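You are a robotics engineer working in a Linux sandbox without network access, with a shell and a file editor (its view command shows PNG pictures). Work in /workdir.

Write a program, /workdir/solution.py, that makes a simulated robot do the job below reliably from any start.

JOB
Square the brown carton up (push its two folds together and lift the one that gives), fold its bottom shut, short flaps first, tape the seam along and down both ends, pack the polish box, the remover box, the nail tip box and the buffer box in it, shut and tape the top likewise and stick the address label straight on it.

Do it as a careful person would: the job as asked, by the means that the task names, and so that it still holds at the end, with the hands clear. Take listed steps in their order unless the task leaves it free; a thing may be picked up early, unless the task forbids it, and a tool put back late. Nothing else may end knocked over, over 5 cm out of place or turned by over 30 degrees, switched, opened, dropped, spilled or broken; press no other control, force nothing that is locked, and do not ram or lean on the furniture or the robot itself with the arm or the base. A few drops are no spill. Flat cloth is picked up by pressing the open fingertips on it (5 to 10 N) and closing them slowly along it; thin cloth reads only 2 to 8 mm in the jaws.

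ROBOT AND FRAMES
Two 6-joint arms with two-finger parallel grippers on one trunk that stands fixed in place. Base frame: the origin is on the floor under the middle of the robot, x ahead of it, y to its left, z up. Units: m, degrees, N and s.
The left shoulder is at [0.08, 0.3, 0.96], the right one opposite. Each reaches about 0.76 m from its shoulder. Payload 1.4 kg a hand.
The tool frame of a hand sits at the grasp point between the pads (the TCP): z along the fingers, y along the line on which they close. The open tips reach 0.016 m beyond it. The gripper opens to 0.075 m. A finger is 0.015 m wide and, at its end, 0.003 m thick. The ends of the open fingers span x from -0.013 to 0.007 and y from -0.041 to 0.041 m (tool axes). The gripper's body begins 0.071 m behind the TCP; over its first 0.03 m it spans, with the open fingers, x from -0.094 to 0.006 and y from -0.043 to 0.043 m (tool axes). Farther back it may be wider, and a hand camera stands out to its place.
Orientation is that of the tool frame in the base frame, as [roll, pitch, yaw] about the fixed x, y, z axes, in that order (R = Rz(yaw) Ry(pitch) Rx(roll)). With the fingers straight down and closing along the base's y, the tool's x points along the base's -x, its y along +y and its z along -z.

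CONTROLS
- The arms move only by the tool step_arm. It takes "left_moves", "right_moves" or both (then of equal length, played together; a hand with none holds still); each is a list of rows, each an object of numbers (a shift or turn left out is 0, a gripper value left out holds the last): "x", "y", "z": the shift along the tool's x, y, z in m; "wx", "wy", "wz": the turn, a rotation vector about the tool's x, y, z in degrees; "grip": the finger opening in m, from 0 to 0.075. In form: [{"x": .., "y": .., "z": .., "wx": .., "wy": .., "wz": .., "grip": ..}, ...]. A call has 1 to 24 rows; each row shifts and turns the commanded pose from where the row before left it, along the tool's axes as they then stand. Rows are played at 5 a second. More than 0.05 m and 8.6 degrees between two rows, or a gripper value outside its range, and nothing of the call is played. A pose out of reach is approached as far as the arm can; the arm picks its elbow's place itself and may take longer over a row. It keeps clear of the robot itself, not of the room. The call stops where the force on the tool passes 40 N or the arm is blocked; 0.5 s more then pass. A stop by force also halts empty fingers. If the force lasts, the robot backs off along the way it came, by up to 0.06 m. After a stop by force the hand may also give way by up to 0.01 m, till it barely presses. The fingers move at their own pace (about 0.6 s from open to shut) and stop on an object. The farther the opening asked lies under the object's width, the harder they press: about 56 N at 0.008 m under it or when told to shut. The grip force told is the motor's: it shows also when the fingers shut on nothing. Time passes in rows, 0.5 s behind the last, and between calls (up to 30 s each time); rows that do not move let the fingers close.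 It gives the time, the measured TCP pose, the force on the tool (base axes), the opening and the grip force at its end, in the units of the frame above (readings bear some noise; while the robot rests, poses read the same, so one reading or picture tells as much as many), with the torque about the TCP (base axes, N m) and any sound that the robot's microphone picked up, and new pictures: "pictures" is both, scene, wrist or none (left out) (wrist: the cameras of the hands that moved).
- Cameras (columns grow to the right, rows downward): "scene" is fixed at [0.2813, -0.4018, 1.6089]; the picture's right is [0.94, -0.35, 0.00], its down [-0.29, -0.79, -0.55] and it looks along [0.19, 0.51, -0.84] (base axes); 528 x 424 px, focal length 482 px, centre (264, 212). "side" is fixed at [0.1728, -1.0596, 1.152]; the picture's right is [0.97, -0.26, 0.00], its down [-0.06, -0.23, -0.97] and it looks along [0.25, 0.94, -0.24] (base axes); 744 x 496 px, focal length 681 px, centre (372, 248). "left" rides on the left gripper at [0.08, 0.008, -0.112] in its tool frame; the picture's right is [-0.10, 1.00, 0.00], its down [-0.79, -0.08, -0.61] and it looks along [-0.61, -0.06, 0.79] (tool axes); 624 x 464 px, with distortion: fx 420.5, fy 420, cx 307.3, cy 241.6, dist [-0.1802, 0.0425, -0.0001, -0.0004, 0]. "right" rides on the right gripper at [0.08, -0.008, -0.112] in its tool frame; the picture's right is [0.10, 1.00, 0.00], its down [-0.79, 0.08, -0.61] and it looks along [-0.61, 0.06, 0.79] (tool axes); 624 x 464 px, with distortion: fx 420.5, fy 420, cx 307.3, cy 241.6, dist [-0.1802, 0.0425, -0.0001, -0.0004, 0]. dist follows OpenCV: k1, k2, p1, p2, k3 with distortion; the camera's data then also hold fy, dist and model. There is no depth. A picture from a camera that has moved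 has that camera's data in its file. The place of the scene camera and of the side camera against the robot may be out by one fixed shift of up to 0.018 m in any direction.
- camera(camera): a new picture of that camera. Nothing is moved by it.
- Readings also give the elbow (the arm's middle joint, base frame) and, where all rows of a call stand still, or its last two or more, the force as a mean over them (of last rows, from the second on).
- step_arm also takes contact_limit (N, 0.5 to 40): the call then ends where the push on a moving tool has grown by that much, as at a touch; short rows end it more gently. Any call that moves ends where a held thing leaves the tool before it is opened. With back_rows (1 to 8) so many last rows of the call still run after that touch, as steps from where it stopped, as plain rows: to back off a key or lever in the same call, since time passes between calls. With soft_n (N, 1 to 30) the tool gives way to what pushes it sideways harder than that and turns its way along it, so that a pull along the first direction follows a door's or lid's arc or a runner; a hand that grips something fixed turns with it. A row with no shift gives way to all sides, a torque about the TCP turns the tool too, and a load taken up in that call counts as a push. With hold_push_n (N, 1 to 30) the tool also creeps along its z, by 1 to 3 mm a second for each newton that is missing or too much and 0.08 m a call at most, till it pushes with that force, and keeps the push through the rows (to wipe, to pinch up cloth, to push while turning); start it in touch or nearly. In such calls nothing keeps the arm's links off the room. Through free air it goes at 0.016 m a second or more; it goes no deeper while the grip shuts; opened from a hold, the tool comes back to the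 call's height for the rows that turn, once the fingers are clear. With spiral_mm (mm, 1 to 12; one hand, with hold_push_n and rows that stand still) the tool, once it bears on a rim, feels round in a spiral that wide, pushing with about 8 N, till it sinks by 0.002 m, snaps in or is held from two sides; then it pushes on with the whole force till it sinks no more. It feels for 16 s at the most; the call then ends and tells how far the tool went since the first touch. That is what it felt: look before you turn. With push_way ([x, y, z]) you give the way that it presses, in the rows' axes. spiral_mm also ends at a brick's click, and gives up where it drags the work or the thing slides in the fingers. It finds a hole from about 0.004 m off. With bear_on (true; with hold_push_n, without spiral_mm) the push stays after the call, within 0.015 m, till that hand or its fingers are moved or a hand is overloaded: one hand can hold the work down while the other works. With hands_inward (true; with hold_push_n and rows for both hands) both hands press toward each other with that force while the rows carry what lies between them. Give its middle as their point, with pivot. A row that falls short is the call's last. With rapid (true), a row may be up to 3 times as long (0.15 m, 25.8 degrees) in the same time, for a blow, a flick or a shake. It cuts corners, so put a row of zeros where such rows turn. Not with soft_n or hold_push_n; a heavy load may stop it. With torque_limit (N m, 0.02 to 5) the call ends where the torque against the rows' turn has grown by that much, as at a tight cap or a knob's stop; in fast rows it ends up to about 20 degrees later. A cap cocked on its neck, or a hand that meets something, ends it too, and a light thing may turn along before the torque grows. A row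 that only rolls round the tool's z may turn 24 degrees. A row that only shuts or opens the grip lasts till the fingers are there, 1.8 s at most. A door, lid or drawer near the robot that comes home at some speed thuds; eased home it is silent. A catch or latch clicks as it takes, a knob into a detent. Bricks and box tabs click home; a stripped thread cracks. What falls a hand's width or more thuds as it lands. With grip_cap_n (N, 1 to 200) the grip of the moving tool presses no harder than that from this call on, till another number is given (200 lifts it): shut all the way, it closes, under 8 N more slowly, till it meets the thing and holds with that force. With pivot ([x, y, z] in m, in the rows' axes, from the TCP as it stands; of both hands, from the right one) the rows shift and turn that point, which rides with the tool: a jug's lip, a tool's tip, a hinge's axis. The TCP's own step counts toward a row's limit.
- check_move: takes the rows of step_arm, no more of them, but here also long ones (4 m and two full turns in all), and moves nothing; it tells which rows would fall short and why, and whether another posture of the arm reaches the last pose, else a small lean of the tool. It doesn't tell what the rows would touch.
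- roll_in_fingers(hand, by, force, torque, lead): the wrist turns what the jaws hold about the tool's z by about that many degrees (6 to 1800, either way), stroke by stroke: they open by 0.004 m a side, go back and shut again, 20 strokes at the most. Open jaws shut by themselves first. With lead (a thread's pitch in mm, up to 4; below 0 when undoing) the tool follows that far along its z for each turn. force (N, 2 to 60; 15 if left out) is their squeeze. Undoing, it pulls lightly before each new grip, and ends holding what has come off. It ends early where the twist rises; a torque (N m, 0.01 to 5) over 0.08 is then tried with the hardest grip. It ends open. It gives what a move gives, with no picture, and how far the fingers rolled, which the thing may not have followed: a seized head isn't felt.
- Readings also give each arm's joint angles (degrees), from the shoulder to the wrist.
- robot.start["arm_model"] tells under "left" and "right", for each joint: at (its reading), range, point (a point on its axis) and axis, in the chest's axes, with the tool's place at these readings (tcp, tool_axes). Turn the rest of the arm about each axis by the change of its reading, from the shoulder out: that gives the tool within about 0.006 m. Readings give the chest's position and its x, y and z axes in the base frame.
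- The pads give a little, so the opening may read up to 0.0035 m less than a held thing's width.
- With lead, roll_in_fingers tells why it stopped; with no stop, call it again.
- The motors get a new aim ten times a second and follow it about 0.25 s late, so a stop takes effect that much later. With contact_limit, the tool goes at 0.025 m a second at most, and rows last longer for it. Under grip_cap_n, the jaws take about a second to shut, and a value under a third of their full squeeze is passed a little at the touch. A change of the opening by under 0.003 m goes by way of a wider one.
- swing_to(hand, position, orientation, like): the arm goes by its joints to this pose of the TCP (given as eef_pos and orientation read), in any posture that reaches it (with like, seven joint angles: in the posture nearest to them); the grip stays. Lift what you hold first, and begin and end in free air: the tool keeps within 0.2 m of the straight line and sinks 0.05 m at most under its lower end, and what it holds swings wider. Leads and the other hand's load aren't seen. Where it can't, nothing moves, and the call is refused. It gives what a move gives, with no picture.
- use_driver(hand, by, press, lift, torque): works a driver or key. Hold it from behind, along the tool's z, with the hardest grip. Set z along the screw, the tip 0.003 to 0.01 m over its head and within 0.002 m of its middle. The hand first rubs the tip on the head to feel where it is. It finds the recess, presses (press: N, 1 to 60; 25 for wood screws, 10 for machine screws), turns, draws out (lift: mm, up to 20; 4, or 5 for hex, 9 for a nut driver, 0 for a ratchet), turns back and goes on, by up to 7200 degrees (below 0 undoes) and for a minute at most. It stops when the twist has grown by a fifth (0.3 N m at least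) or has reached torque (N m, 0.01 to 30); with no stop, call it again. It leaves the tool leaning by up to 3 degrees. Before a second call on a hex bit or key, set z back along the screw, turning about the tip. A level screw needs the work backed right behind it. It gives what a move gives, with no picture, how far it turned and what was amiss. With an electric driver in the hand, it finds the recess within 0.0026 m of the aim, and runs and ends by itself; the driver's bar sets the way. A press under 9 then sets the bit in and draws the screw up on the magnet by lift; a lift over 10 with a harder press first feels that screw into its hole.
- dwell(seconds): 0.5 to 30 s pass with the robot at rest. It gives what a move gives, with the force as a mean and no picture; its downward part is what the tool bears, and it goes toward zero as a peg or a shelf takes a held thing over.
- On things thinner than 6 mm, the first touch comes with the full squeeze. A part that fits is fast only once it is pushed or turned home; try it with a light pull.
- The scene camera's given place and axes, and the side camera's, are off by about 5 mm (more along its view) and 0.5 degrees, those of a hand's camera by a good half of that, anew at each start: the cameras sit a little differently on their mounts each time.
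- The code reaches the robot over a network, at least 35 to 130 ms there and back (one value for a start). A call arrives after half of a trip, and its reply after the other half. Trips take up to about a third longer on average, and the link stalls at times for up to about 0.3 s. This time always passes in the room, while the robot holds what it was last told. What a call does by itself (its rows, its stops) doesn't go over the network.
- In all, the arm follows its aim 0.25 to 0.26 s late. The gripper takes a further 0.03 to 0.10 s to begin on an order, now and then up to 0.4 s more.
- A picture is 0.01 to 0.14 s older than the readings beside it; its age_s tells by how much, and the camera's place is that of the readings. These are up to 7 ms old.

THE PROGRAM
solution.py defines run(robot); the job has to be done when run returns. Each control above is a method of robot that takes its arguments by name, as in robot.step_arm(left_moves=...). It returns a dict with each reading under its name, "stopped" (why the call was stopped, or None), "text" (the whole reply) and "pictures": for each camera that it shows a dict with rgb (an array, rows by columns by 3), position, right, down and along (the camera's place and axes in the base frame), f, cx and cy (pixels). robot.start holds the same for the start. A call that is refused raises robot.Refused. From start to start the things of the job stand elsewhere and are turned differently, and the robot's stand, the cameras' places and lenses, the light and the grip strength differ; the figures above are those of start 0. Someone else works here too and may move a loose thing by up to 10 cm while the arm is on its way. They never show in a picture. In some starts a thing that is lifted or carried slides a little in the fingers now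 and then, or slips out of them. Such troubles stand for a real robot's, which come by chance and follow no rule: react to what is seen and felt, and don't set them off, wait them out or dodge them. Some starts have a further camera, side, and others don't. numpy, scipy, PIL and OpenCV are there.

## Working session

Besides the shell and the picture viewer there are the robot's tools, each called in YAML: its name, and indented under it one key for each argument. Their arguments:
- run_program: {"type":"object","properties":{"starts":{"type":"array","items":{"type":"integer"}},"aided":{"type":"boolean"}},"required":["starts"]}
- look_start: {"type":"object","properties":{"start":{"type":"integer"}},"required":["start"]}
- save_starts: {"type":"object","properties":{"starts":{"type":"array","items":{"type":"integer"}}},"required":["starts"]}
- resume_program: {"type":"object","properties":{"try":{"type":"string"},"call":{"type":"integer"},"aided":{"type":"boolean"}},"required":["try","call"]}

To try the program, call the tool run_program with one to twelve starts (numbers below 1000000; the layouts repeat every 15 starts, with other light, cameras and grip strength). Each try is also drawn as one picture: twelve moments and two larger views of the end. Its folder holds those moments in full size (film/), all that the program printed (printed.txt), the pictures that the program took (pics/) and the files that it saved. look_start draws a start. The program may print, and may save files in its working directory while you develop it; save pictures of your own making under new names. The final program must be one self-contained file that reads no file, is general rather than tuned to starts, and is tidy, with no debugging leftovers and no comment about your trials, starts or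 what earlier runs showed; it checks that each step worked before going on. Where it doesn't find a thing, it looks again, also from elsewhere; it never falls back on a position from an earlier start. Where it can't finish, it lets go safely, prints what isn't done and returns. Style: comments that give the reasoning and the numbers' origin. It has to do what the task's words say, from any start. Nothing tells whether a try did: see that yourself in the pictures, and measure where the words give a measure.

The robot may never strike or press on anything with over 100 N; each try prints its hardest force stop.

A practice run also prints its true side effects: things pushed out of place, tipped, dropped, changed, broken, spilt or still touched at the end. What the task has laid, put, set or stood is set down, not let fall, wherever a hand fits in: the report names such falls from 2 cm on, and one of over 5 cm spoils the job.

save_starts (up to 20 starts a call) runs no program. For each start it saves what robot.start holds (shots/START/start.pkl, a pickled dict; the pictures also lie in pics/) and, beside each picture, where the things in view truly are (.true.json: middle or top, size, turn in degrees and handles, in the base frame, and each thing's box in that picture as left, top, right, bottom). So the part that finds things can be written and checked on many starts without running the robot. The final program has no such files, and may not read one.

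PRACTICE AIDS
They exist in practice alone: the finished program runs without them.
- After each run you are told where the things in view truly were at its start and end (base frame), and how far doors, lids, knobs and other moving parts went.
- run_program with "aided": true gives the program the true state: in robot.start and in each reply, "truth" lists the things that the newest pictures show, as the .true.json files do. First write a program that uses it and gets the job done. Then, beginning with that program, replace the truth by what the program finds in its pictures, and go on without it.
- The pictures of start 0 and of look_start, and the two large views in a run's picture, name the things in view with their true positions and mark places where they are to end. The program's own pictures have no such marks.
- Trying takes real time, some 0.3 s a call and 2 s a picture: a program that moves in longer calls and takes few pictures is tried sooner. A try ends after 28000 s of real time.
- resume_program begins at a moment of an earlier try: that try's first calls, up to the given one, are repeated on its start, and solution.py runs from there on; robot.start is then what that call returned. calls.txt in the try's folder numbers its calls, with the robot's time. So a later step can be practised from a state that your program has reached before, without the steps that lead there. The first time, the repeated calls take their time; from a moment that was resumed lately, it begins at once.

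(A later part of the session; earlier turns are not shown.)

```bash
cd /workdir && cat src/d_bench.py
```

```text
# ---------------------------------------------------------------------------------------------
# The bench: where everything is, and how the hands get about among it.
# ---------------------------------------------------------------------------------------------

def lack(value, wanted):
    """The cost of a margin that is less than wanted."""
    return 3 * max(0.0, 1 - value / wanted) ** 2


def leaning(lean, dip):
    """Tool axes with the fingers' flat sides facing left and right, the wrist leant to the left."""
    return turn(X, -lean) @ hand_axes(0, dip)


def both(value):
    return dict.fromkeys(SIDE, value)


class Bench:
    def __init__(self, robot):
        self.arms = Arms(robot)
        self.eyes = Eyes(robot, self.arms)
        self.things = {"stand": STAND}  # cuboids to keep clear of, by name
        self.places = {}  # poses of the gun, the label and the boxes
        self.carton = None
        self.edge = None  # x of the table's front edge

    # ----- planning

    def blocks(self, *but):
        return Blocks([part for name, parts in self.things.items() if name not in but for part in parts])

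    def shape(self, hand, q, opening):
        """Balls round the fingers with what they hold, and round the rest of the arm."""
        T = chain(hand, q)[0]
        *fingers, body = hand_parts(T, opening)
        if hand in self.arms.load:
            fingers.append(apply(T, self.arms.load[hand][0]))
        return balls_of(np.vstack(fingers)), np.vstack([balls_of(body), arm_balls(hand, q)])

    def strain(self, stances, blocks, carton=None, opening=0.0):
        """How near the worst stance comes to joint limits and collisions; fingers may touch the carton."""
        costs = []
        for stance in stances:
            cost, shapes = 0.0, []
            for hand, T in stance.items():
                q = joints_for(hand, T)
                fingers, arm = self.shape(hand, np.clip(q, LOWEST, HIGHEST), opening)
                shapes.append(np.vstack([fingers, arm]))
                cost += sum(lack(room, 14) for room in np.minimum(q - LOWEST, HIGHEST - q))
                cost += lack(blocks.gap(fingers), 0.01) + lack(blocks.gap(arm), 0.02)
                cost += lack((arm[:, 2] - arm[:, 3]).min() - TABLE, 0.02)
                cost += lack(carton.gap(arm), 0.012) if carton else 0.0
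            costs.append(cost + (lack(apart(*shapes), 0.04) if len(shapes) == 2 else 0.0))
        return max(costs)

    def choose(self, stances, *ranges, opening=0.0):
        """The parameters, within ranges of (preferred, low, high), that make stances(...) easiest."""
        blocks, carton = self.blocks(), Blocks(self.carton.parts())
        how = search(lambda *how: self.strain(stances(*how), blocks, carton, opening), *ranges)
        if self.strain(stances(*how), blocks, carton, opening) > 30:
            raise Trouble("the hands can't get at the work")
        return how

    def crowding(self, carton, overhang=0.0):
        """How near the carton comes to other things and to the table's edge."""
        corners = np.array(carton.parts())
        points = np.vstack([corners + share * (corners[:, np.arange(8) ^ 2] - corners) for share in (0, 0.33)])
        points = points.reshape(-1, 3)
        return (lack(self.blocks().gap(balls_of(points)), 0.018)
                + lack(points[:, 0].min() + overhang - self.edge, 0.035))

    def travel(self, goal, grip=None):
        """Take hands through free air: by their joints, by the lowest of some routes that is clear."""
        arms = self.arms
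        blocks = Blocks(sum(self.things.values(), [cuboid(0.15, 2, -2, 2, 0, TABLE)])
                        + (self.carton.parts() if self.carton else []))

        def joints(hand, T, lift):
            return np.clip(joints_for(hand, shifted(T, lift * UP)), LOWEST, HIGHEST)

        def route(rise, drop, by_park=False):
            stops = [[joints(hand, arms.at(hand), 0), joints(hand, arms.at(hand), rise), *[PARKED] * by_park,
                      joints(hand, T, drop), joints(hand, T, 0)] for hand, T in goal.items()]
            stops = np.array(stops).transpose(1, 0, 2)
            return np.vstack([stops[:1]] + [np.linspace(a, b, math.ceil(np.abs(b - a).max() / 6) + 1)[1:]
                                            for a, b in zip(stops, stops[1:])])

        def risk(way):
            gaps = []
            for angles in way:
                q = {hand: arms.joints(hand) for hand in SIDE} | dict(zip(goal, angles))
                shapes = {hand: np.vstack(self.shape(hand, q[hand], arms.opening(hand))) for hand in SIDE}
                gaps.append([blocks.gap(shapes[hand]) for hand in goal] + [apart(*shapes.values())])
            gaps, steps = np.array(gaps), 0.004 * np.arange(len(way))[:, None]
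            # Near its ends a route can be no clearer than they are.
            wanted = np.minimum(0.035, np.minimum(gaps[0] + steps, gaps[-1] + steps[::-1]))
            return np.maximum(wanted - gaps - 0.004, 0).max() + 0.0003 * len(way)

        lifts = (0.0, 0.06, 0.14, 0.24)
        way = min([route(rise, drop) for rise in lifts for drop in lifts] + [route(0.1, 0.1, True)], key=risk)
        arms.move(*[{hand: chain(hand, q)[0] for hand, q in zip(goal, angles)} for angles in way[1:]],
                  speed=0.24, rest=2, grip=grip)
        arms.settle(goal)

    def park(self, *hands):
        self.travel({hand: chain(hand, PARKED)[0] for hand in hands})

    def back_off(self):
        """After a mishap: empty hands let go of the card and draw back; a loaded one rises."""
        arms = self.arms
        arms.move({hand: arms.at(hand) for hand in SIDE}, rest=3,
                  grip={hand: min(arms.opening(hand) + 0.012, 0.075) for hand in SIDE
                        if hand not in arms.load and arms.opening(hand) > 0.0012})
        drawn = {hand: arms.at(hand) @ pose(-0.055 * UP * (hand not in arms.load)) for hand in SIDE}
        arms.move(drawn, {hand: shifted(T, 0.03 * UP) for hand, T in drawn.items()})

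    def look_at(self, target, headings, dip=82, away=0.36, gaze=30):
        """Aim the cameras of the hands named in headings at a point, and take their views.

        gaze is the line of sight's angle to the fingers; beyond 32 degrees they are in its way.
        """
        blocks, stance = self.blocks(), {hand: self.arms.at(hand) for hand in SIDE if hand not in headings}
        carton = Blocks(self.carton.parts())
        for hand, wish in headings.items():
            aside = 0.03 * SIDE[hand] * Y * (len(headings) - 1)  # two hands each keep to their side

            def aimed(heading, pitch, roll, far):
                axes = hand_axes(heading, pitch, roll)
                return {hand: tip_pose(target + aside - far * axes @ (-sin(gaze), 0, cos(gaze)), axes, EYE)}

            def cost(*how):
                sight = balls_of(np.linspace(apply(aimed(*how)[hand], EYE), target, 6)[1:4], 0.03)
                return self.strain([stance | aimed(*how)], blocks, carton, 0.075) + lack(blocks.gap(sight), 0.05)

            stance |= aimed(*search(cost, (wish, wish - 40, wish + 40), (dip, dip - 40, dip + 30), (0, -30, 30),
                                    (away, away - 0.06, away + 0.1)))
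        self.travel({hand: stance[hand] for hand in headings})
        return self.eyes.views(*headings)

    # ----- finding things

    def find_flat_carton(self):
        """Roughly, anywhere on the table: by the fixed cameras, else by the hands' from two places."""
        for swing in (None, 25, 50):
            if swing:
                self.travel({hand: chain(hand, PARKED + vec(swing, 0, 0, 0, 0, 0))[0] for hand in SIDE})
            views = self.eyes.views(*(SIDE if swing else self.eyes.fixed))
            spot = locate(views, "card", (HEIGHT + 2 * FLAP, LENGTH + WIDTH), (0.4, 0, TABLE), 0.4,
                          range(-60, 61, 4))
            if spot is not None:
                self.carton = Carton(*spot[:2, 3], yaw_of(spot), 2, lying=True)
                return self.fit_carton(views)
        raise Trouble("the flat carton was not found")

    def fit_carton(self, views, corner=0, flaps=0, shift=0.03):
        """Bring self.carton up to date; the arguments tell how unsure its shape is. Gives the match."""
        old = self.carton
        legs = 5 * (not old.lying and min(old.lower) < 60)  # it sways when it stands on open flaps
        fit = Fit(views, "card", lambda values: Carton(*values, lying=old.lying).parts(), old.values,
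                  [shift, shift, 300 * shift, corner, *np.broadcast_to(flaps, 4), legs, 0, legs, 0])
        if fit.match > 0.6:
            self.carton = Carton(*fit.values, lying=old.lying)
        return fit.match

    def carton_views(self):
        yaw = yaw_of(self.carton.spot)
        middle = np.vstack(self.carton.parts()).mean(axis=0)
        views = self.look_at(middle, {hand: yaw - 55 * s for hand, s in SIDE.items()}, away=0.4)
        return views + self.eyes.views("scene")

    def see_carton(self, views=None, or_else=(), **unsure):
        """Fit the carton in the given views or in new ones; if it isn't where it was, seek it.

        or_else lists other states that it may be in.
        """
        if views and self.fit_carton(views, **unsure) > 0.8:
            return
        states = [self.carton, *or_else]
        for attempt in range(4):
            views, found = self.carton_views(), []
            for state in states:
                size = np.ptp(apply(inv(state.spot), np.vstack(state.parts())), axis=0)[:2]
                spot = locate(views, "card", size, state.frame[:3, 3], 0.3,
                              yaw_of(state.spot) + np.arange(-45, 46, 5)) if attempt == 1 else None
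                self.carton = state if spot is None else state.at(spot)
                found.append((self.fit_carton(views, **unsure), self.carton))
            match, self.carton = max(found, key=lambda fit: fit[0])
            if match > 0.8 - 0.03 * attempt and attempt != 1:
                return
            if attempt:
                states = [state.at(self.carton.spot) for state in states]
        raise Trouble("the carton does not look as it should")

    def sighting(self, view, spread):
        """The flat carton's pose in a camera's frame, and the Fit that gave it."""
        spot, parts = self.carton.spot, self.carton.at(level(0, 0, 0)).parts()
        view.clear *= cv2.erode(np.uint8(view.value > 0.42), np.ones((5, 5)))  # no part of it is in shade

        def placed(x):
            return spot @ pose(x[:3], spin(x[3:]))

        fit = Fit([view], "card", lambda x: [apply(placed(x), part - TABLE * UP) for part in parts], np.zeros(6), spread)
        return inv(view.T) @ placed(fit.values), fit

    def calibrate(self):
        """Find the joints' offsets and the cameras' mounts that make all views of the flat carton agree."""
        arms, eyes, sights, tips = self.arms, self.eyes, [], {}
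        middle = self.carton.spot[:3, 3]
        for hand, s in SIDE.items():
            bearing, views = atan(*(middle - SHOULDER[hand])[1::-1]), []
            for heading, dip in ((70, 100), (45, 62), (0, 105), (-10, 58), (-50, 68), (-70, 100)):
                views += self.look_at(middle, {hand: bearing + s * heading}, dip)
                seen, fit = self.sighting(views[-1], [0.03] * 3 + [4] * 3)
                if fit.match > 0.75:  # beside the fit's own error, play in the joints: 2 mm, 0.4 degrees
                    noise = fit.covariance + np.diag([0.002] * 3 + [0.4] * 3) ** 2
                    sights.append((hand, arms.joints(hand) - arms.offset[hand], seen,
                                   np.linalg.cholesky(np.linalg.inv(noise)).T))
            tips[hand] = fingertip_in(views, apply(arms.at(hand), APEX))
            self.park(hand)
        # How far the joints (degrees) and a camera's mount (m, degrees) are commonly off.
        usual = vec(0.6, 0.6, 1.0, 1.5, 1.5, 2.5, 0.003, 0.003, 0.003, 0.3, 0.3, 0.3)

        def corrected(x):
            return {hand: (error[:6], eyes.mount[hand] @ pose(error[6:9], spin(error[9:])))
                    for hand, error in zip(SIDE, x[3:].reshape(2, -1) * usual)}

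        def misfit(x):
            spot, better, terms = level(*x[:3]), corrected(x), [x[3:]]
            for hand, q, seen, weight in sights:
                offset, mount = better[hand]
                found = chain(hand, q + offset)[0] @ mount @ seen
                terms.append(weight @ [*apply(inv(spot), found[:3, 3]), *twist(spot, found)])
            for hand, (_, mount) in better.items():  # the fingertip is seen to within 0.003 radians
                apex = apply(inv(mount), APEX)
                terms.append((apex[:2] / apex[2] - tips[hand]) / 0.003)
            # A stray sighting counts less.
            return np.concatenate(terms[:1] + [term / (1 + term @ term / 12) ** 0.35 for term in terms[1:]])

        x = least_squares(misfit, [*self.carton.values[:3], *np.zeros(2 * len(usual))], x_scale="jac").x
        return level(*x[:3]), corrected(x)

    def survey(self):
        """Calibrate on the flat carton, again if it was moved meanwhile, and find everything else."""
        self.arms.move(grip=both(0.0), rest=1)
        self.park(*SIDE)
        self.find_flat_carton()
        for _ in range(3):
            before = self.carton.spot
            spot, better = self.calibrate()
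            self.find_flat_carton()
            if distance(before, self.carton.spot) < 0.005:
                break
        self.carton = self.carton.at(spot)
        for hand in SIDE:
            self.arms.offset[hand], self.eyes.mount[hand] = better[hand]
        views = self.eyes.views(*self.eyes.fixed)
        for camera, view in zip(self.eyes.fixed, views):
            seen, fit = self.sighting(view, [0.015] * 3 + [0.5, 0.5, 1])
            if fit.match > 0.6:
                view.T = self.eyes.mount[camera] = spot @ inv(seen)
        # The boxes are for the left hand and the gun for the right: seek each on that side.
        self.find_board(views, spot[:3, 3] + 0.37 * Y)
        self.find_gun(spot[:3, 3] + (-0.05, -0.3, 0), 0.3)
        # The gun's board lies 0.03 from the table's edge; the leaflet stands 0.38 or more behind
        # that edge, 0.27 high and leaning back.
        self.edge = self.things["gun board"][0][:, 0].mean() - 0.2
        foot = pose((self.edge + 0.385, spot[1, 3], TABLE), turn(Y, 15))
        self.things["leaflet"] = [apply(foot, cuboid(0, 0.1, -0.3, 0.35, -0.05, 0.28))]

    def seek(self, hand, colour, parts, near, reach, views=(), match=0.6):
        """The level pose of a thing whose first part is a cuboid round its origin, at the height of near.

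        It is sought in the given views, then in that hand's from one place after another.
        """
        size = np.ptp(parts[0], axis=0)[:2]
        for heading, aside in ((None, 0), (0, 0), (-45, 0), (45, 0), (20, 0.15), (-20, -0.15), (10, 0)):
            if heading is not None:
                bearing = atan(*(near - SHOULDER[hand])[1::-1])
                views = self.look_at(near + aside * Y, {hand: bearing + heading}, 100, 0.4, 22)
            spot = locate(views, colour, size, near, reach, range(-90, 90, 5)) if views else None
            if spot is not None:
                spot, quality = max((self.refine(views, colour, parts, spot @ level(0, 0, end, 0))
                                     for end in (0, 180)[:len(parts)]), key=lambda found: found[1])
                if quality > match:
                    return spot
                near = spot[:3, 3]
        raise Trouble(f"nothing {colour} of the right size was found")

    @staticmethod
    def refine(views, colour, parts, spot):
        """The level pose near spot at which the parts best cover a colour, and how well all of them show."""
        def placed(x):
            return level(*x, spot[2, 3])

        fit = Fit(views, colour, lambda x: [apply(placed(x), part) for part in parts],
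                  [*spot[:2, 3], yaw_of(spot)], (0.02, 0.02, 15))
        spot = placed(fit.values)
        seen = min(max(view.sample(view.clear, apply(spot, part)[None]).mean() for view in views) for part in parts)
        return spot, fit.match * min(1.0, 0.1 + 1.5 * seen)

    def find_board(self, views, near):
        """The green board, and on it the four boxes and the label's feeder."""
        board, views = self.seek("left", "green", [GREEN_BOARD], near, 0.3, views[:1], 0), []
        for heading in (-35, 35):
            views += self.look_at(board[:3, 3], {"left": heading}, 105, 0.44, 26)
            board = self.seek("left", "green", [GREEN_BOARD], board[:3, 3], 0.15, views, 0)
        for name in BOXES:
            self.find_box(name, board[:3, 3], 0.3, views)
        if np.median([apply(inv(board), self.places[name][:3, 3])[0] for name in BOXES]) > 0:
            board = board @ level(0, 0, 180, 0)  # the feeder is on the half without the boxes
        self.things["green board"] = [apply(board, GREEN_BOARD)]
        self.find_label(board @ pose(LABEL_ON_BOARD), views)

    def find_box(self, name, near, reach, views=(), hand="left"):
        colour, (_, _, height) = BOXES[name]
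        board = Blocks(self.things.get("green board", [cuboid(-2, 2, -2, 2, 0, 1)]))
        floor = BOARD if board.gap(balls_of([(*near[:2], TABLE)])) < 0 else TABLE
        self.places[name] = self.seek(hand, colour, [box_shape(name)], vec(*near[:2], floor + height / 2), reach, views)
        self.things[name] = [apply(self.places[name], box_shape(name))]

    def find_label(self, spot, views):
        self.places["label"], match = self.refine(views, "white", [LABEL], spot)
        self.things["feeder"] = [apply(self.places["label"], FEEDER)]
        return match

    def find_gun(self, near, reach, views=()):
        """By its red parts: the handle and the hub of the roll."""
        gun = self.places["gun"] = self.seek("right", "red", [HANDLE, HUB], vec(*near[:2], BOARD + GUN_HALF), reach, views)
        self.things.setdefault("gun board", [apply(gun, GUN_BOARD)])
        self.things["gun"] = [apply(gun, part) for part in (
            HANDLE, cuboid(0.09, 0.194, -0.023, 0.081, -GUN_HALF, GUN_HALF),
            cuboid(0.19, 0.25, -0.045, 0.03, -GUN_HALF, GUN_HALF))]
```

```bash
cd /workdir && cat src/e_square.py src/f_close.py
```

```text
# ---------------------------------------------------------------------------------------------
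# The job.
# ---------------------------------------------------------------------------------------------

# The tape's line from left to right: up the left wall, along the two halves of the seam and down the
# right wall. For each stretch its ends, which keep off the edges where the roller would slip over,
# and the gun's (preferred, least, most) tilt: beyond these it would touch the carton or the left hand.
STRETCHES = ((END + 0.052, END + 0.016, (8, -10, 14)), (END - 0.02, -0.01, (30, 10, 55)),
             (-0.011, 0.02 - END, (45, 38, 60)), (-END - 0.018, -END - 0.052, (56, 48, 70)))
# Tape comes off the roll with a rip every 0.026 m: the middles of these pieces in each stretch.
PIECES = ((END + 0.04, END + 0.015), (0.092, 0.066, 0.039, 0.013),
          (-0.013, -0.039, -0.066, -0.092), (-END - 0.015, -END - 0.04))


def lying(wall, angle):
    """The lying carton whose lowest wall has its middle at that pose."""
    return Carton(*apply(wall, (0, -WIDTH / 2 * cos(angle), 0))[:2], yaw_of(wall), angle, lying=True)


def on_folds(wall, angle, how, force=0.0, out=0.0, up=(0.0, 0.0)):
    """Shut fingers with one corner of their tips on the lying carton's folds, between its two layers.

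    how is their place along the folds, then both hands' outward leans, then their dips.
    """
    along, leans, dips = how[0], how[1:3], how[3:]
    places = (vec(along, LENGTH / 2 + CARD * sin(angle) + out, CARD),
              vec(along, -LENGTH / 2 - WIDTH * cos(angle) - out, CARD + WIDTH * sin(angle)))
    ways = (vec(0, -max(cos(angle), 0.4), 0), vec(0, max(cos(angle), 0.4), -sin(angle)))
    stance = {}
    for i, (hand, s) in enumerate(SIDE.items()):
        axes = leaning(s * leans[i], dips[i]) @ turn(UP, -8 * s)
        T = wall @ tip_pose(places[i] + up[i] * UP, axes, APEX - 0.002 * s * Y)
        stance[hand] = pushing(hand, T, force * wall[:3, :3] @ ways[i])
    return stance


def by_short_flaps(carton, dip, up=0.0):
    """Both hands with a short flap between their fingers."""
    return {hand: carton.flap(side) @ tip_pose((CARD / 2, 0, 0.045 + up), hand_axes(-90 * SIDE[hand], dip))
            for hand, side in zip(SIDE, (LEFT, RIGHT))}


def box_hold(name, behind, dip):
    """A hand's pose in a box's frame, with the fingertips 0.015 down its sides."""
    return tip_pose((-behind, 0, BOXES[name][1][2] / 2 - 0.015), hand_axes(0, dip))


def way_in(carton, name):
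    """A box's poses from over the flaps down to its place.

    The gripper only fits into the carton crosswise, off the ends, and so near the near wall that its
    camera stays outside. So the boxes make two stacks, the two tall ones below.
    """
    heights, index = [size[2] for _, size in BOXES.values()], list(BOXES).index(name)
    z = 2 * CARD + 0.001 + heights[index] / 2 + (heights[3 - index] if index > 1 else 0)
    y = 0.037 if index in (0, 3) else -0.037
    over = CARD + HEIGHT + FLAP + heights[index] / 2
    return [carton.spot @ pose(place, turn(Y, tilt)) for place, tilt in (
        ((0, y, over + 0.022), -12), ((0, y, over - 0.01), -6), ((-0.014, y, over - 0.045), 0), ((-0.014, y, z), 0))]


class Job(Bench):

    def approach(self, plan, grip):
        """Travel to the stance that plan() gives first; plan anew if the carton was moved meanwhile."""
        for _ in range(4):
            stance, *chosen = plan()
            self.travel(stance, grip)
            before = self.carton
            match = self.fit_carton(self.eyes.views("scene", *stance))
            close, self.carton = self.carton, before  # it was seen better from farther off
            if match > 0.7 and distance(before.spot, close.spot) < 0.007:
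                return chosen
            self.see_carton()
            if distance(before.spot, self.carton.spot) < 0.004:
                self.travel(stance)
                return chosen
        raise Trouble("the carton does not keep still")

    # ----- squaring up

    def square_up(self):
        """Push the folds together while the right one, which gives, is lifted; then set the creases."""
        arms = self.arms
        for higher in (0, 0.001, -0.001, 0.002, 0, 0.003, -0.002):
            try:
                self.make_room()
                self.open_folds(higher)
            except Trouble:
                arms.move({hand: shifted(arms.at(hand), 0.005 * s * Y + 0.05 * UP) for hand, s in SIDE.items()})
            self.see_carton(corner=30)
            if self.carton.corner > 55:
                return
        raise Trouble("the carton does not stay open")

    def lowest_wall(self):
        corner = self.carton.corner if self.carton.corner > 5 else 2.0  # flat, its layers gape by 2 degrees
        return self.carton.spot @ pose((0, WIDTH / 2 * cos(corner), 0)), corner

    def plan_opening(self, freedom):
        """Where within so many m to open the carton, how far to slide it as it rises, how to hold it, the cost."""
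        (start, _), blocks = self.lowest_wall(), self.blocks()
        crowded = self.crowding(lying(start, 2), 0.08)

        def cost(x, y, yaw, later, *how):
            wall = start @ level(x, y, yaw, 0)
            end = wall @ pose(later * Y)
            return (self.strain([on_folds(wall, 2, how, out=0.007), on_folds(end, 95, how)], blocks)
                    + max(0.0, self.crowding(lying(wall, 2), 0.08) - crowded) + self.crowding(lying(end, 135), 0.08))

        best = search(cost, *[(0, -k * freedom, k * freedom) for k in (1, 0.5, 200)], (0, -0.09, 0),
                      (0, -0.03, 0.03), (14, 10, 15), (14, 10, 15), (84, 62, 88), (84, 62, 88))
        return start @ level(*best[:3], 0), best[3], best[4:], cost(*best)

    def make_room(self):
        """Where things are in the way of opening it, slide the flat carton aside between upright fingers."""
        goal, _, _, cost = self.plan_opening(0.1)
        if self.carton.corner > 5 or self.plan_opening(0.0)[-1] < cost + 0.5:
            return

        def plan():
            start, blocks = self.lowest_wall()[0], self.blocks("gun board", "green board")
            how = search(lambda *how: self.strain([on_folds(wall, 2, how, out=0.007) for wall in (start, goal)], blocks),
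                         (0, -0.035, 0.035), (0, -14, 5), (0, -14, 5), (84, 55, 88), (84, 55, 88))
            return on_folds(start, 2, how, out=0.008, up=(0.12, 0.12)), start, how

        start, how = self.approach(plan, both(0.0))
        low = (-0.002, -0.005)
        self.arms.move(on_folds(start, 2, how, out=0.008, up=(0.015, 0.01)), speed=0.1)
        self.arms.move(on_folds(start, 2, how, out=0.008, up=low), on_folds(start, 2, how, 4, up=low),
                       on_folds(goal, 2, how, 4, up=low), on_folds(goal, 2, how, out=0.006),
                       on_folds(goal, 2, how, out=0.006, up=(0.03, 0.03)), speed=0.04)
        self.carton = lying(goal, 2)
        self.see_carton()

    def open_folds(self, higher):
        """The flat walls have a lever of only 3 mm, and only if both pushes act between the two layers.

        So the fingers' heights are measured from where they feel the table.
        """
        arms = self.arms

        def plan():
            wall, later, how, _ = self.plan_opening(0.0)
            return on_folds(wall, self.lowest_wall()[1], how, out=0.008, up=(0.12, 0.12)), wall, later, how

        wall, later, how = self.approach(plan, both(0.0))
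        corner, up = self.lowest_wall()[1], vec(0, 0)
        arms.move(on_folds(wall, corner, how, out=0.008, up=(0.015, 0.01)), speed=0.1)
        if corner == 2:
            on_table = 0.0007 - vec(CARD, CARD + WIDTH * sin(2))
            arms.move(on_folds(wall, 2, how, out=0.008, up=on_table - 0.005), speed=0.03, rest=1)
            expected = on_folds(wall, 2, how, out=0.008, up=on_table)
            felt = [(apply(arms.at(hand), APEX) - apply(expected[hand], APEX))[2] for hand in SIDE]
            up = np.clip(felt, -0.004, 0.003) + (0, higher)

        def too_wide(angle):
            """By how much the fingers are farther apart than the folds would be at that angle."""
            return (np.linalg.norm(apply(arms.at("left"), APEX) - apply(arms.at("right"), APEX))
                    - math.sqrt(LENGTH ** 2 + WIDTH ** 2 + 2 * LENGTH * WIDTH * cos(max(angle, corner))))

        def rise(*angles):
            """The creases resist with up to 0.4 N m: the force needed falls as the lever grows."""
            arms.move(*[on_folds(wall @ pose(later * Y * ramp(a, 20, 90)), a, how, np.clip(5.2 / sin(a), 6.5, 26), up=up)
                        for a in np.maximum(angles, corner)], rest=2)
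            return too_wide(angles[-1])

        arms.move(on_folds(wall, corner, how, out=0.008, up=up), on_folds(wall, corner, how, 7, up=up), speed=0.04, rest=1)
        if too_wide(2) < -0.02 or rise(2, 3, 4, 5, 6, 7, 8) < -0.05:
            raise Trouble("a finger slid over its fold")
        if abs(rise(9, 10, 11, 12, 13.5, 15, 17, 20, 23, 26, 30, 35, 40)) > 0.012:
            arms.move(on_folds(wall, 6, how, 3, up=up))
            raise Trouble("the fold did not give")
        rise(50, 60, 70, 80, 90, 97)

        # The creases spring back by some 50 degrees, so they are bent on to their stop at 135.
        # The right finger bears down meanwhile, for the table to hold the carton by friction.
        wall = wall @ pose(later * Y)

        def over(angle, down, lift=0.0):
            T = on_folds(wall, angle, how, up=up + lift)["right"]
            return {"right": pushing("right", T, wall[:3, :3] @ (0, down / 4, -down))}

        arms.move(over(100, 8), {"left": on_folds(wall, 90, how, out=0.015, up=(0.05, 0))["left"]})
        self.carton = lying(wall, 97)
        self.park("left")
        arms.move(*[over(a, 7) for a in range(107, 136, 7)], over(136, 10), rest=12)
        arms.move(*[over(a, 1) for a in range(135, 89, -9)], over(90, 0, 0.05))
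        self.carton = lying(wall, 84)

    # ----- turning over

    def turn_over(self, axle, **unsure):
        """Turn the carton a quarter turn away from the robot, and see that it did turn."""
        for _ in range(4):
            old = self.carton
            try:
                self.tip_over(axle)
            except Trouble:
                self.back_off()
            here = old.at(self.carton.spot)
            self.carton = here.tipped()
            self.see_carton(or_else=[here], **unsure)
            if self.carton.lying != old.lying:
                return
        raise Trouble("the carton does not turn over")

    def tip_over(self, axle):
        """The fingertips squeeze the end walls at axle, (ahead, up) from the carton's middle, and lift it.

        Its weight swings it round while the hands turn the same way, and it is set down on its next side.
        """
        arms, blocks, old, new = self.arms, self.blocks(), self.carton, self.carton.tipped()
        ahead, up = axle
        high = old.frame[2, 3] - TABLE + up
        low = new.frame[2, 3] - TABLE - ahead
        corners = apply(inv(old.spot), np.vstack(old.parts())) - (ahead, 0, high)
        swing = math.hypot(corners[:, 0].max(), high) + 0.012
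        # An open tube would fold back with 0.08 N m: squeezing it a little askew keeps it square.
        askew = 0.0075 * (max(*old.upper, *old.lower) < 60)

        def ends(spot, x, z, dip, lean, force=0.0, out=0.0, turned=0.0):
            stance = {}
            for hand, s in SIDE.items():
                place = vec(x, s * (END + 0.001 + out), z) - s * askew * turn(Y, turned) @ UP
                # Rolled so that only a corner touches, which the carton can swing on.
                T = spot @ tip_pose(place, turn(Y, dip - 90) @ leaning(s * lean, 90) @ turn(UP, -15 * s), APEX)
                stance[hand] = pushing(hand, T, -s * force * spot[:3, 1])
            return stance

        def plan():
            start = self.carton.spot
            how = search(lambda *how: self.strain([ends(start, ahead, high, *how, out=out) for out in (0, 0.02)], blocks,
                                                  Blocks(self.carton.parts())), (55, 40, 95), (40, 30, 55))
            return ends(start, ahead, high + 0.03, *how, out=0.035), start, *how

        def cost(x, y, yaw, level_dip, steep, lean):
            spot = level(x, y, yaw)
            return self.crowding(new.at(spot), 0.05 * new.lying) + self.strain(
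                [ends(spot, up, swing, level_dip, lean), ends(spot, up, swing, steep, lean),
                 ends(spot, up, low, steep, lean, out=0.025)], blocks)

        x, y, yaw = self.work_spot()
        *place, level_dip, steep, lean = search(
            cost, (x + 0.04 * new.lying, x - 0.03, x + 0.1), (y, y - 0.1, y + 0.05), (yaw, yaw - 20, yaw + 20),
            (50, 30, 60), (82, 60, 90), (40, 33, 55))
        spot = level(*place)
        start, *first = self.approach(plan, both(0.0))
        arms.move(ends(start, ahead, high, *first, out=0.015), ends(start, ahead, high, *first),
                  ends(start, ahead, high, *first, 8), speed=0.045, rest=3)
        arms.move(ends(start, ahead, high + 0.03, *first, 8), rest=1)
        if np.linalg.norm(arms.tip("left", start) - arms.tip("right", start)) < LENGTH - 0.004:
            raise Trouble("the carton is not between the fingers")
        self.carton = new.at(spot)
        arms.move(ends(spot, up, swing, level_dip, lean, 8, turned=60), ends(spot, up, swing, steep, lean, 8, turned=90), rest=3)
        arms.move(ends(spot, up, low, steep, lean, 7, turned=90), speed=0.045, rest=1)
        arms.move(ends(spot, up, low, steep, lean, turned=90), ends(spot, up, low, steep, lean, out=0.025), speed=0.04)

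    def work_spot(self):
        """Where both hands reach the carton best: near the robot's middle, facing between the arms."""
        x, y = search(lambda x, y: self.crowding(Carton(x, y + 0.03, -10, 90)),
                      (max(self.edge + 0.14, 0.36), self.edge + 0.13, self.edge + 0.26), (0.0, -0.3, 0.0))
        return x, y, sum(atan(y - shoulder[1], x - shoulder[0]) for shoulder in SHOULDER.values()) / 2

    def stand_bottom_up(self):
        self.turn_over((-0.031, 0.001), corner=15, flaps=5)

    def stand_upright(self):
        self.turn_over((-0.055, -0.01), flaps=5)
        self.turn_over((-0.034, -0.003), flaps=8)

    # ----- shutting the flaps

    def pinch(self, *hands):
        """Shut the fingers on card, which reads 2 to 4 mm in them."""
        self.arms.shut(*hands)
        if not all(0.0012 < self.arms.opening(hand) < 0.008 for hand in hands):
            raise Trouble("a flap is not between the fingers")

    def carry_by_short_flaps(self, spot):
        """Pinch both short flaps, which holds the carton square, and set it at a spot."""
        goal = self.carton.at(spot).with_flaps(self.carton.upper[NEAR], 0, self.carton.upper[FAR], 0)

        def plan():
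            dips = self.choose(lambda first, last: [by_short_flaps(self.carton, first), by_short_flaps(self.carton, first, 0.06),
                                                    by_short_flaps(goal, last)], (58, 35, 75), (58, 42, 70), opening=0.05)
            return by_short_flaps(self.carton, dips[0], 0.06), *dips

        first, dip = self.approach(plan, both(0.05))
        self.arms.move(by_short_flaps(self.carton, first))
        self.pinch(*SIDE)
        self.arms.move(by_short_flaps(self.carton, first, 0.006), by_short_flaps(goal, dip, 0.006), by_short_flaps(goal, dip), rest=2)
        self.carton = goal
        return dip

    def fold_short_flaps(self):
        """Both hands fold them in; then the right one spans their gap and holds both."""
        arms, dip = self.arms, 58

        def folding(hand, angle, radius, opening, lean, dip, force=0.0):
            """The hand's outer finger bears on the flap at a radius from its crease."""
            s = SIDE[hand]
            flap, corner = self.carton.flap(LEFT if s > 0 else RIGHT, angle), APEX + s * opening / 2 * Y
            T = tip_pose(apply(flap, (CARD, 0.008 * s, radius)), self.carton.rim[:3, :3] @ leaning(s * lean, dip), corner)
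            return {hand: pushing(hand, T, -force * flap[:3, 0], corner)}

        def both_at(angles, force=0.0):
            return {hand: folding(hand, a, 0.05, 0.04, np.clip(a / 2, 0, 25), dip, force)[hand] for hand, a in zip(SIDE, angles)}

        start = self.carton.upper[[LEFT, RIGHT]] - 12
        if start.max() < 15:
            dip, start = self.carry_by_short_flaps(level(*self.work_spot())), vec(0, 0)
            arms.move(both_at(start), grip=both(0.04), rest=2)
        else:  # they were folded before
            self.travel({hand: shifted(T, 0.05 * UP) for hand, T in both_at(start).items()}, both(0.04))
            arms.move(both_at(start))
        # A crease of this length takes about 0.2 N m.
        arms.move(*[both_at(angles, 4) for angles in np.linspace(start, (97, 97), 11)], speed=0.05, rest=2)
        self.carton = self.carton.with_flaps(self.carton.upper[NEAR], 95, self.carton.upper[FAR], 95)
        self.expect(both_at((97, 97)), 0.018, "a short flap did not fold")
        arms.move(folding("left", 100, 0.034, 0.0, 35, dip, 3), grip={"left": 0.0}, rest=1)
        arms.move(folding("right", 97, 0.066, 0.075, 20, 54), grip={"right": 0.075}, rest=1)
        arms.move(folding("right", 97, 0.0675, 0.075, 0, 54), rest=2)

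    def expect(self, stance, within, otherwise):
        if any(distance(T, self.arms.at(hand)) > within for hand, T in stance.items()):
            raise Trouble(otherwise)

    def fold_long_flaps(self):
        """The left hand leans the far flap over the short ones, the right hand the near one; then each is laid flat.

        They are pinched to be bent, as a push would shove the light carton. The left hand ends astride the seam.
        """
        arms, sides, openings = self.arms, {"left": FAR, "right": NEAR}, {"left": 0.052, "right": 0.0}

        def pinching(hand, angle, dip, back=0.0):
            T = self.carton.flap(sides[hand], angle) @ tip_pose((CARD / 2, 0.08, 0.044), hand_axes(-90, dip))
            return {hand: T @ pose(-back * UP)}

        def pressing(hand, angle, heading, dip, force=0.0, off=0.0):
            """The left hand is open and presses with its far finger, so that the other comes onto the near flap."""
            place = apply(self.carton.flap(sides[hand], angle), (CARD + 0.001 + off, 0.055, 0.054))
            T = tip_pose(place, self.carton.rim[:3, :3] @ hand_axes(heading, dip), APEX + openings[hand] / 2 * Y)
            return {hand: pushing(hand, T, -force * UP, APEX)}

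        def note(hand, angle):
            self.carton = self.carton.with_flaps(*np.where(np.arange(4) == sides[hand], angle, self.carton.upper))

        def bend(hand, angle):
            start = self.carton.upper[sides[hand]]
            arms.move(*[pinching(hand, a, dips[hand]) for a in np.linspace(start, angle, 6)], rest=2)
            note(hand, angle)

        def take_hold(hand):
            start, others = self.carton.upper[sides[hand]], {each: arms.at(each) for each in SIDE}
            dips[hand], = self.choose(lambda dip: [others | pinching(hand, a, dip) for a in (start, 50)]
                                      + [pinching(hand, 74, dip), pinching(hand, start, dip, 0.05)], (15, -12, 50), opening=0.04)
            self.travel(pinching(hand, start, dips[hand], 0.05), {hand: 0.045})
            arms.move(pinching(hand, start, dips[hand]))
            self.pinch(hand)

        def lay_flat(hand):
            bend(hand, 42)  # where it rests by itself
            arms.move(grip={hand: 0.025}, rest=2)
            arms.move(pinching(hand, 42, dips[hand], 0.05), speed=0.1)
            heading, others = -90 * SIDE[hand], {each: arms.at(each) for each in SIDE}
            how = self.choose(lambda *how: [others | pressing(hand, a, *how) for a in (42, 90)],
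                              (heading, heading - 20, heading + 15), (45, 30, 65))
            self.travel(pressing(hand, 42, *how, off=0.025), {hand: openings[hand]})
            arms.move(*[pressing(hand, a, *how, a / 15) for a in range(42, 91, 8)], pressing(hand, 90, *how, 16), speed=0.05, rest=2)
            note(hand, 90)
            self.expect(pressing(hand, 90, *how), 0.025, "a long flap did not fold")
            if apply(inv(self.carton.rim) @ arms.at(hand), APEX)[2] > 0.014:
                raise Trouble("a long flap does not lie flat")

        dips = {}
        take_hold("left")
        bend("left", 52)
        take_hold("right")
        bend("left", 72)  # only now are the short flaps so low that the near one can't wedge on their edges
        bend("right", 74)
        arms.move(pinching("right", 74, dips["right"]), rest=12)
        lay_flat("right")
        lay_flat("left")
        arms.move({"right": shifted(arms.at("right"), 0.05 * UP)})

    def shut_flaps(self):
        for _ in range(4):
            try:
                self.fold_short_flaps()
                return self.fold_long_flaps()
            except Trouble:
                self.back_off()
            self.see_flaps()
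        raise Trouble("the flaps do not fold shut")

    def see_flaps(self):
        """Flaps that were let go spring back to about 0.6 of their bend."""
        self.carton = self.carton.with_flaps(*(0.6 * self.carton.upper))
        self.see_carton(flaps=30)
```

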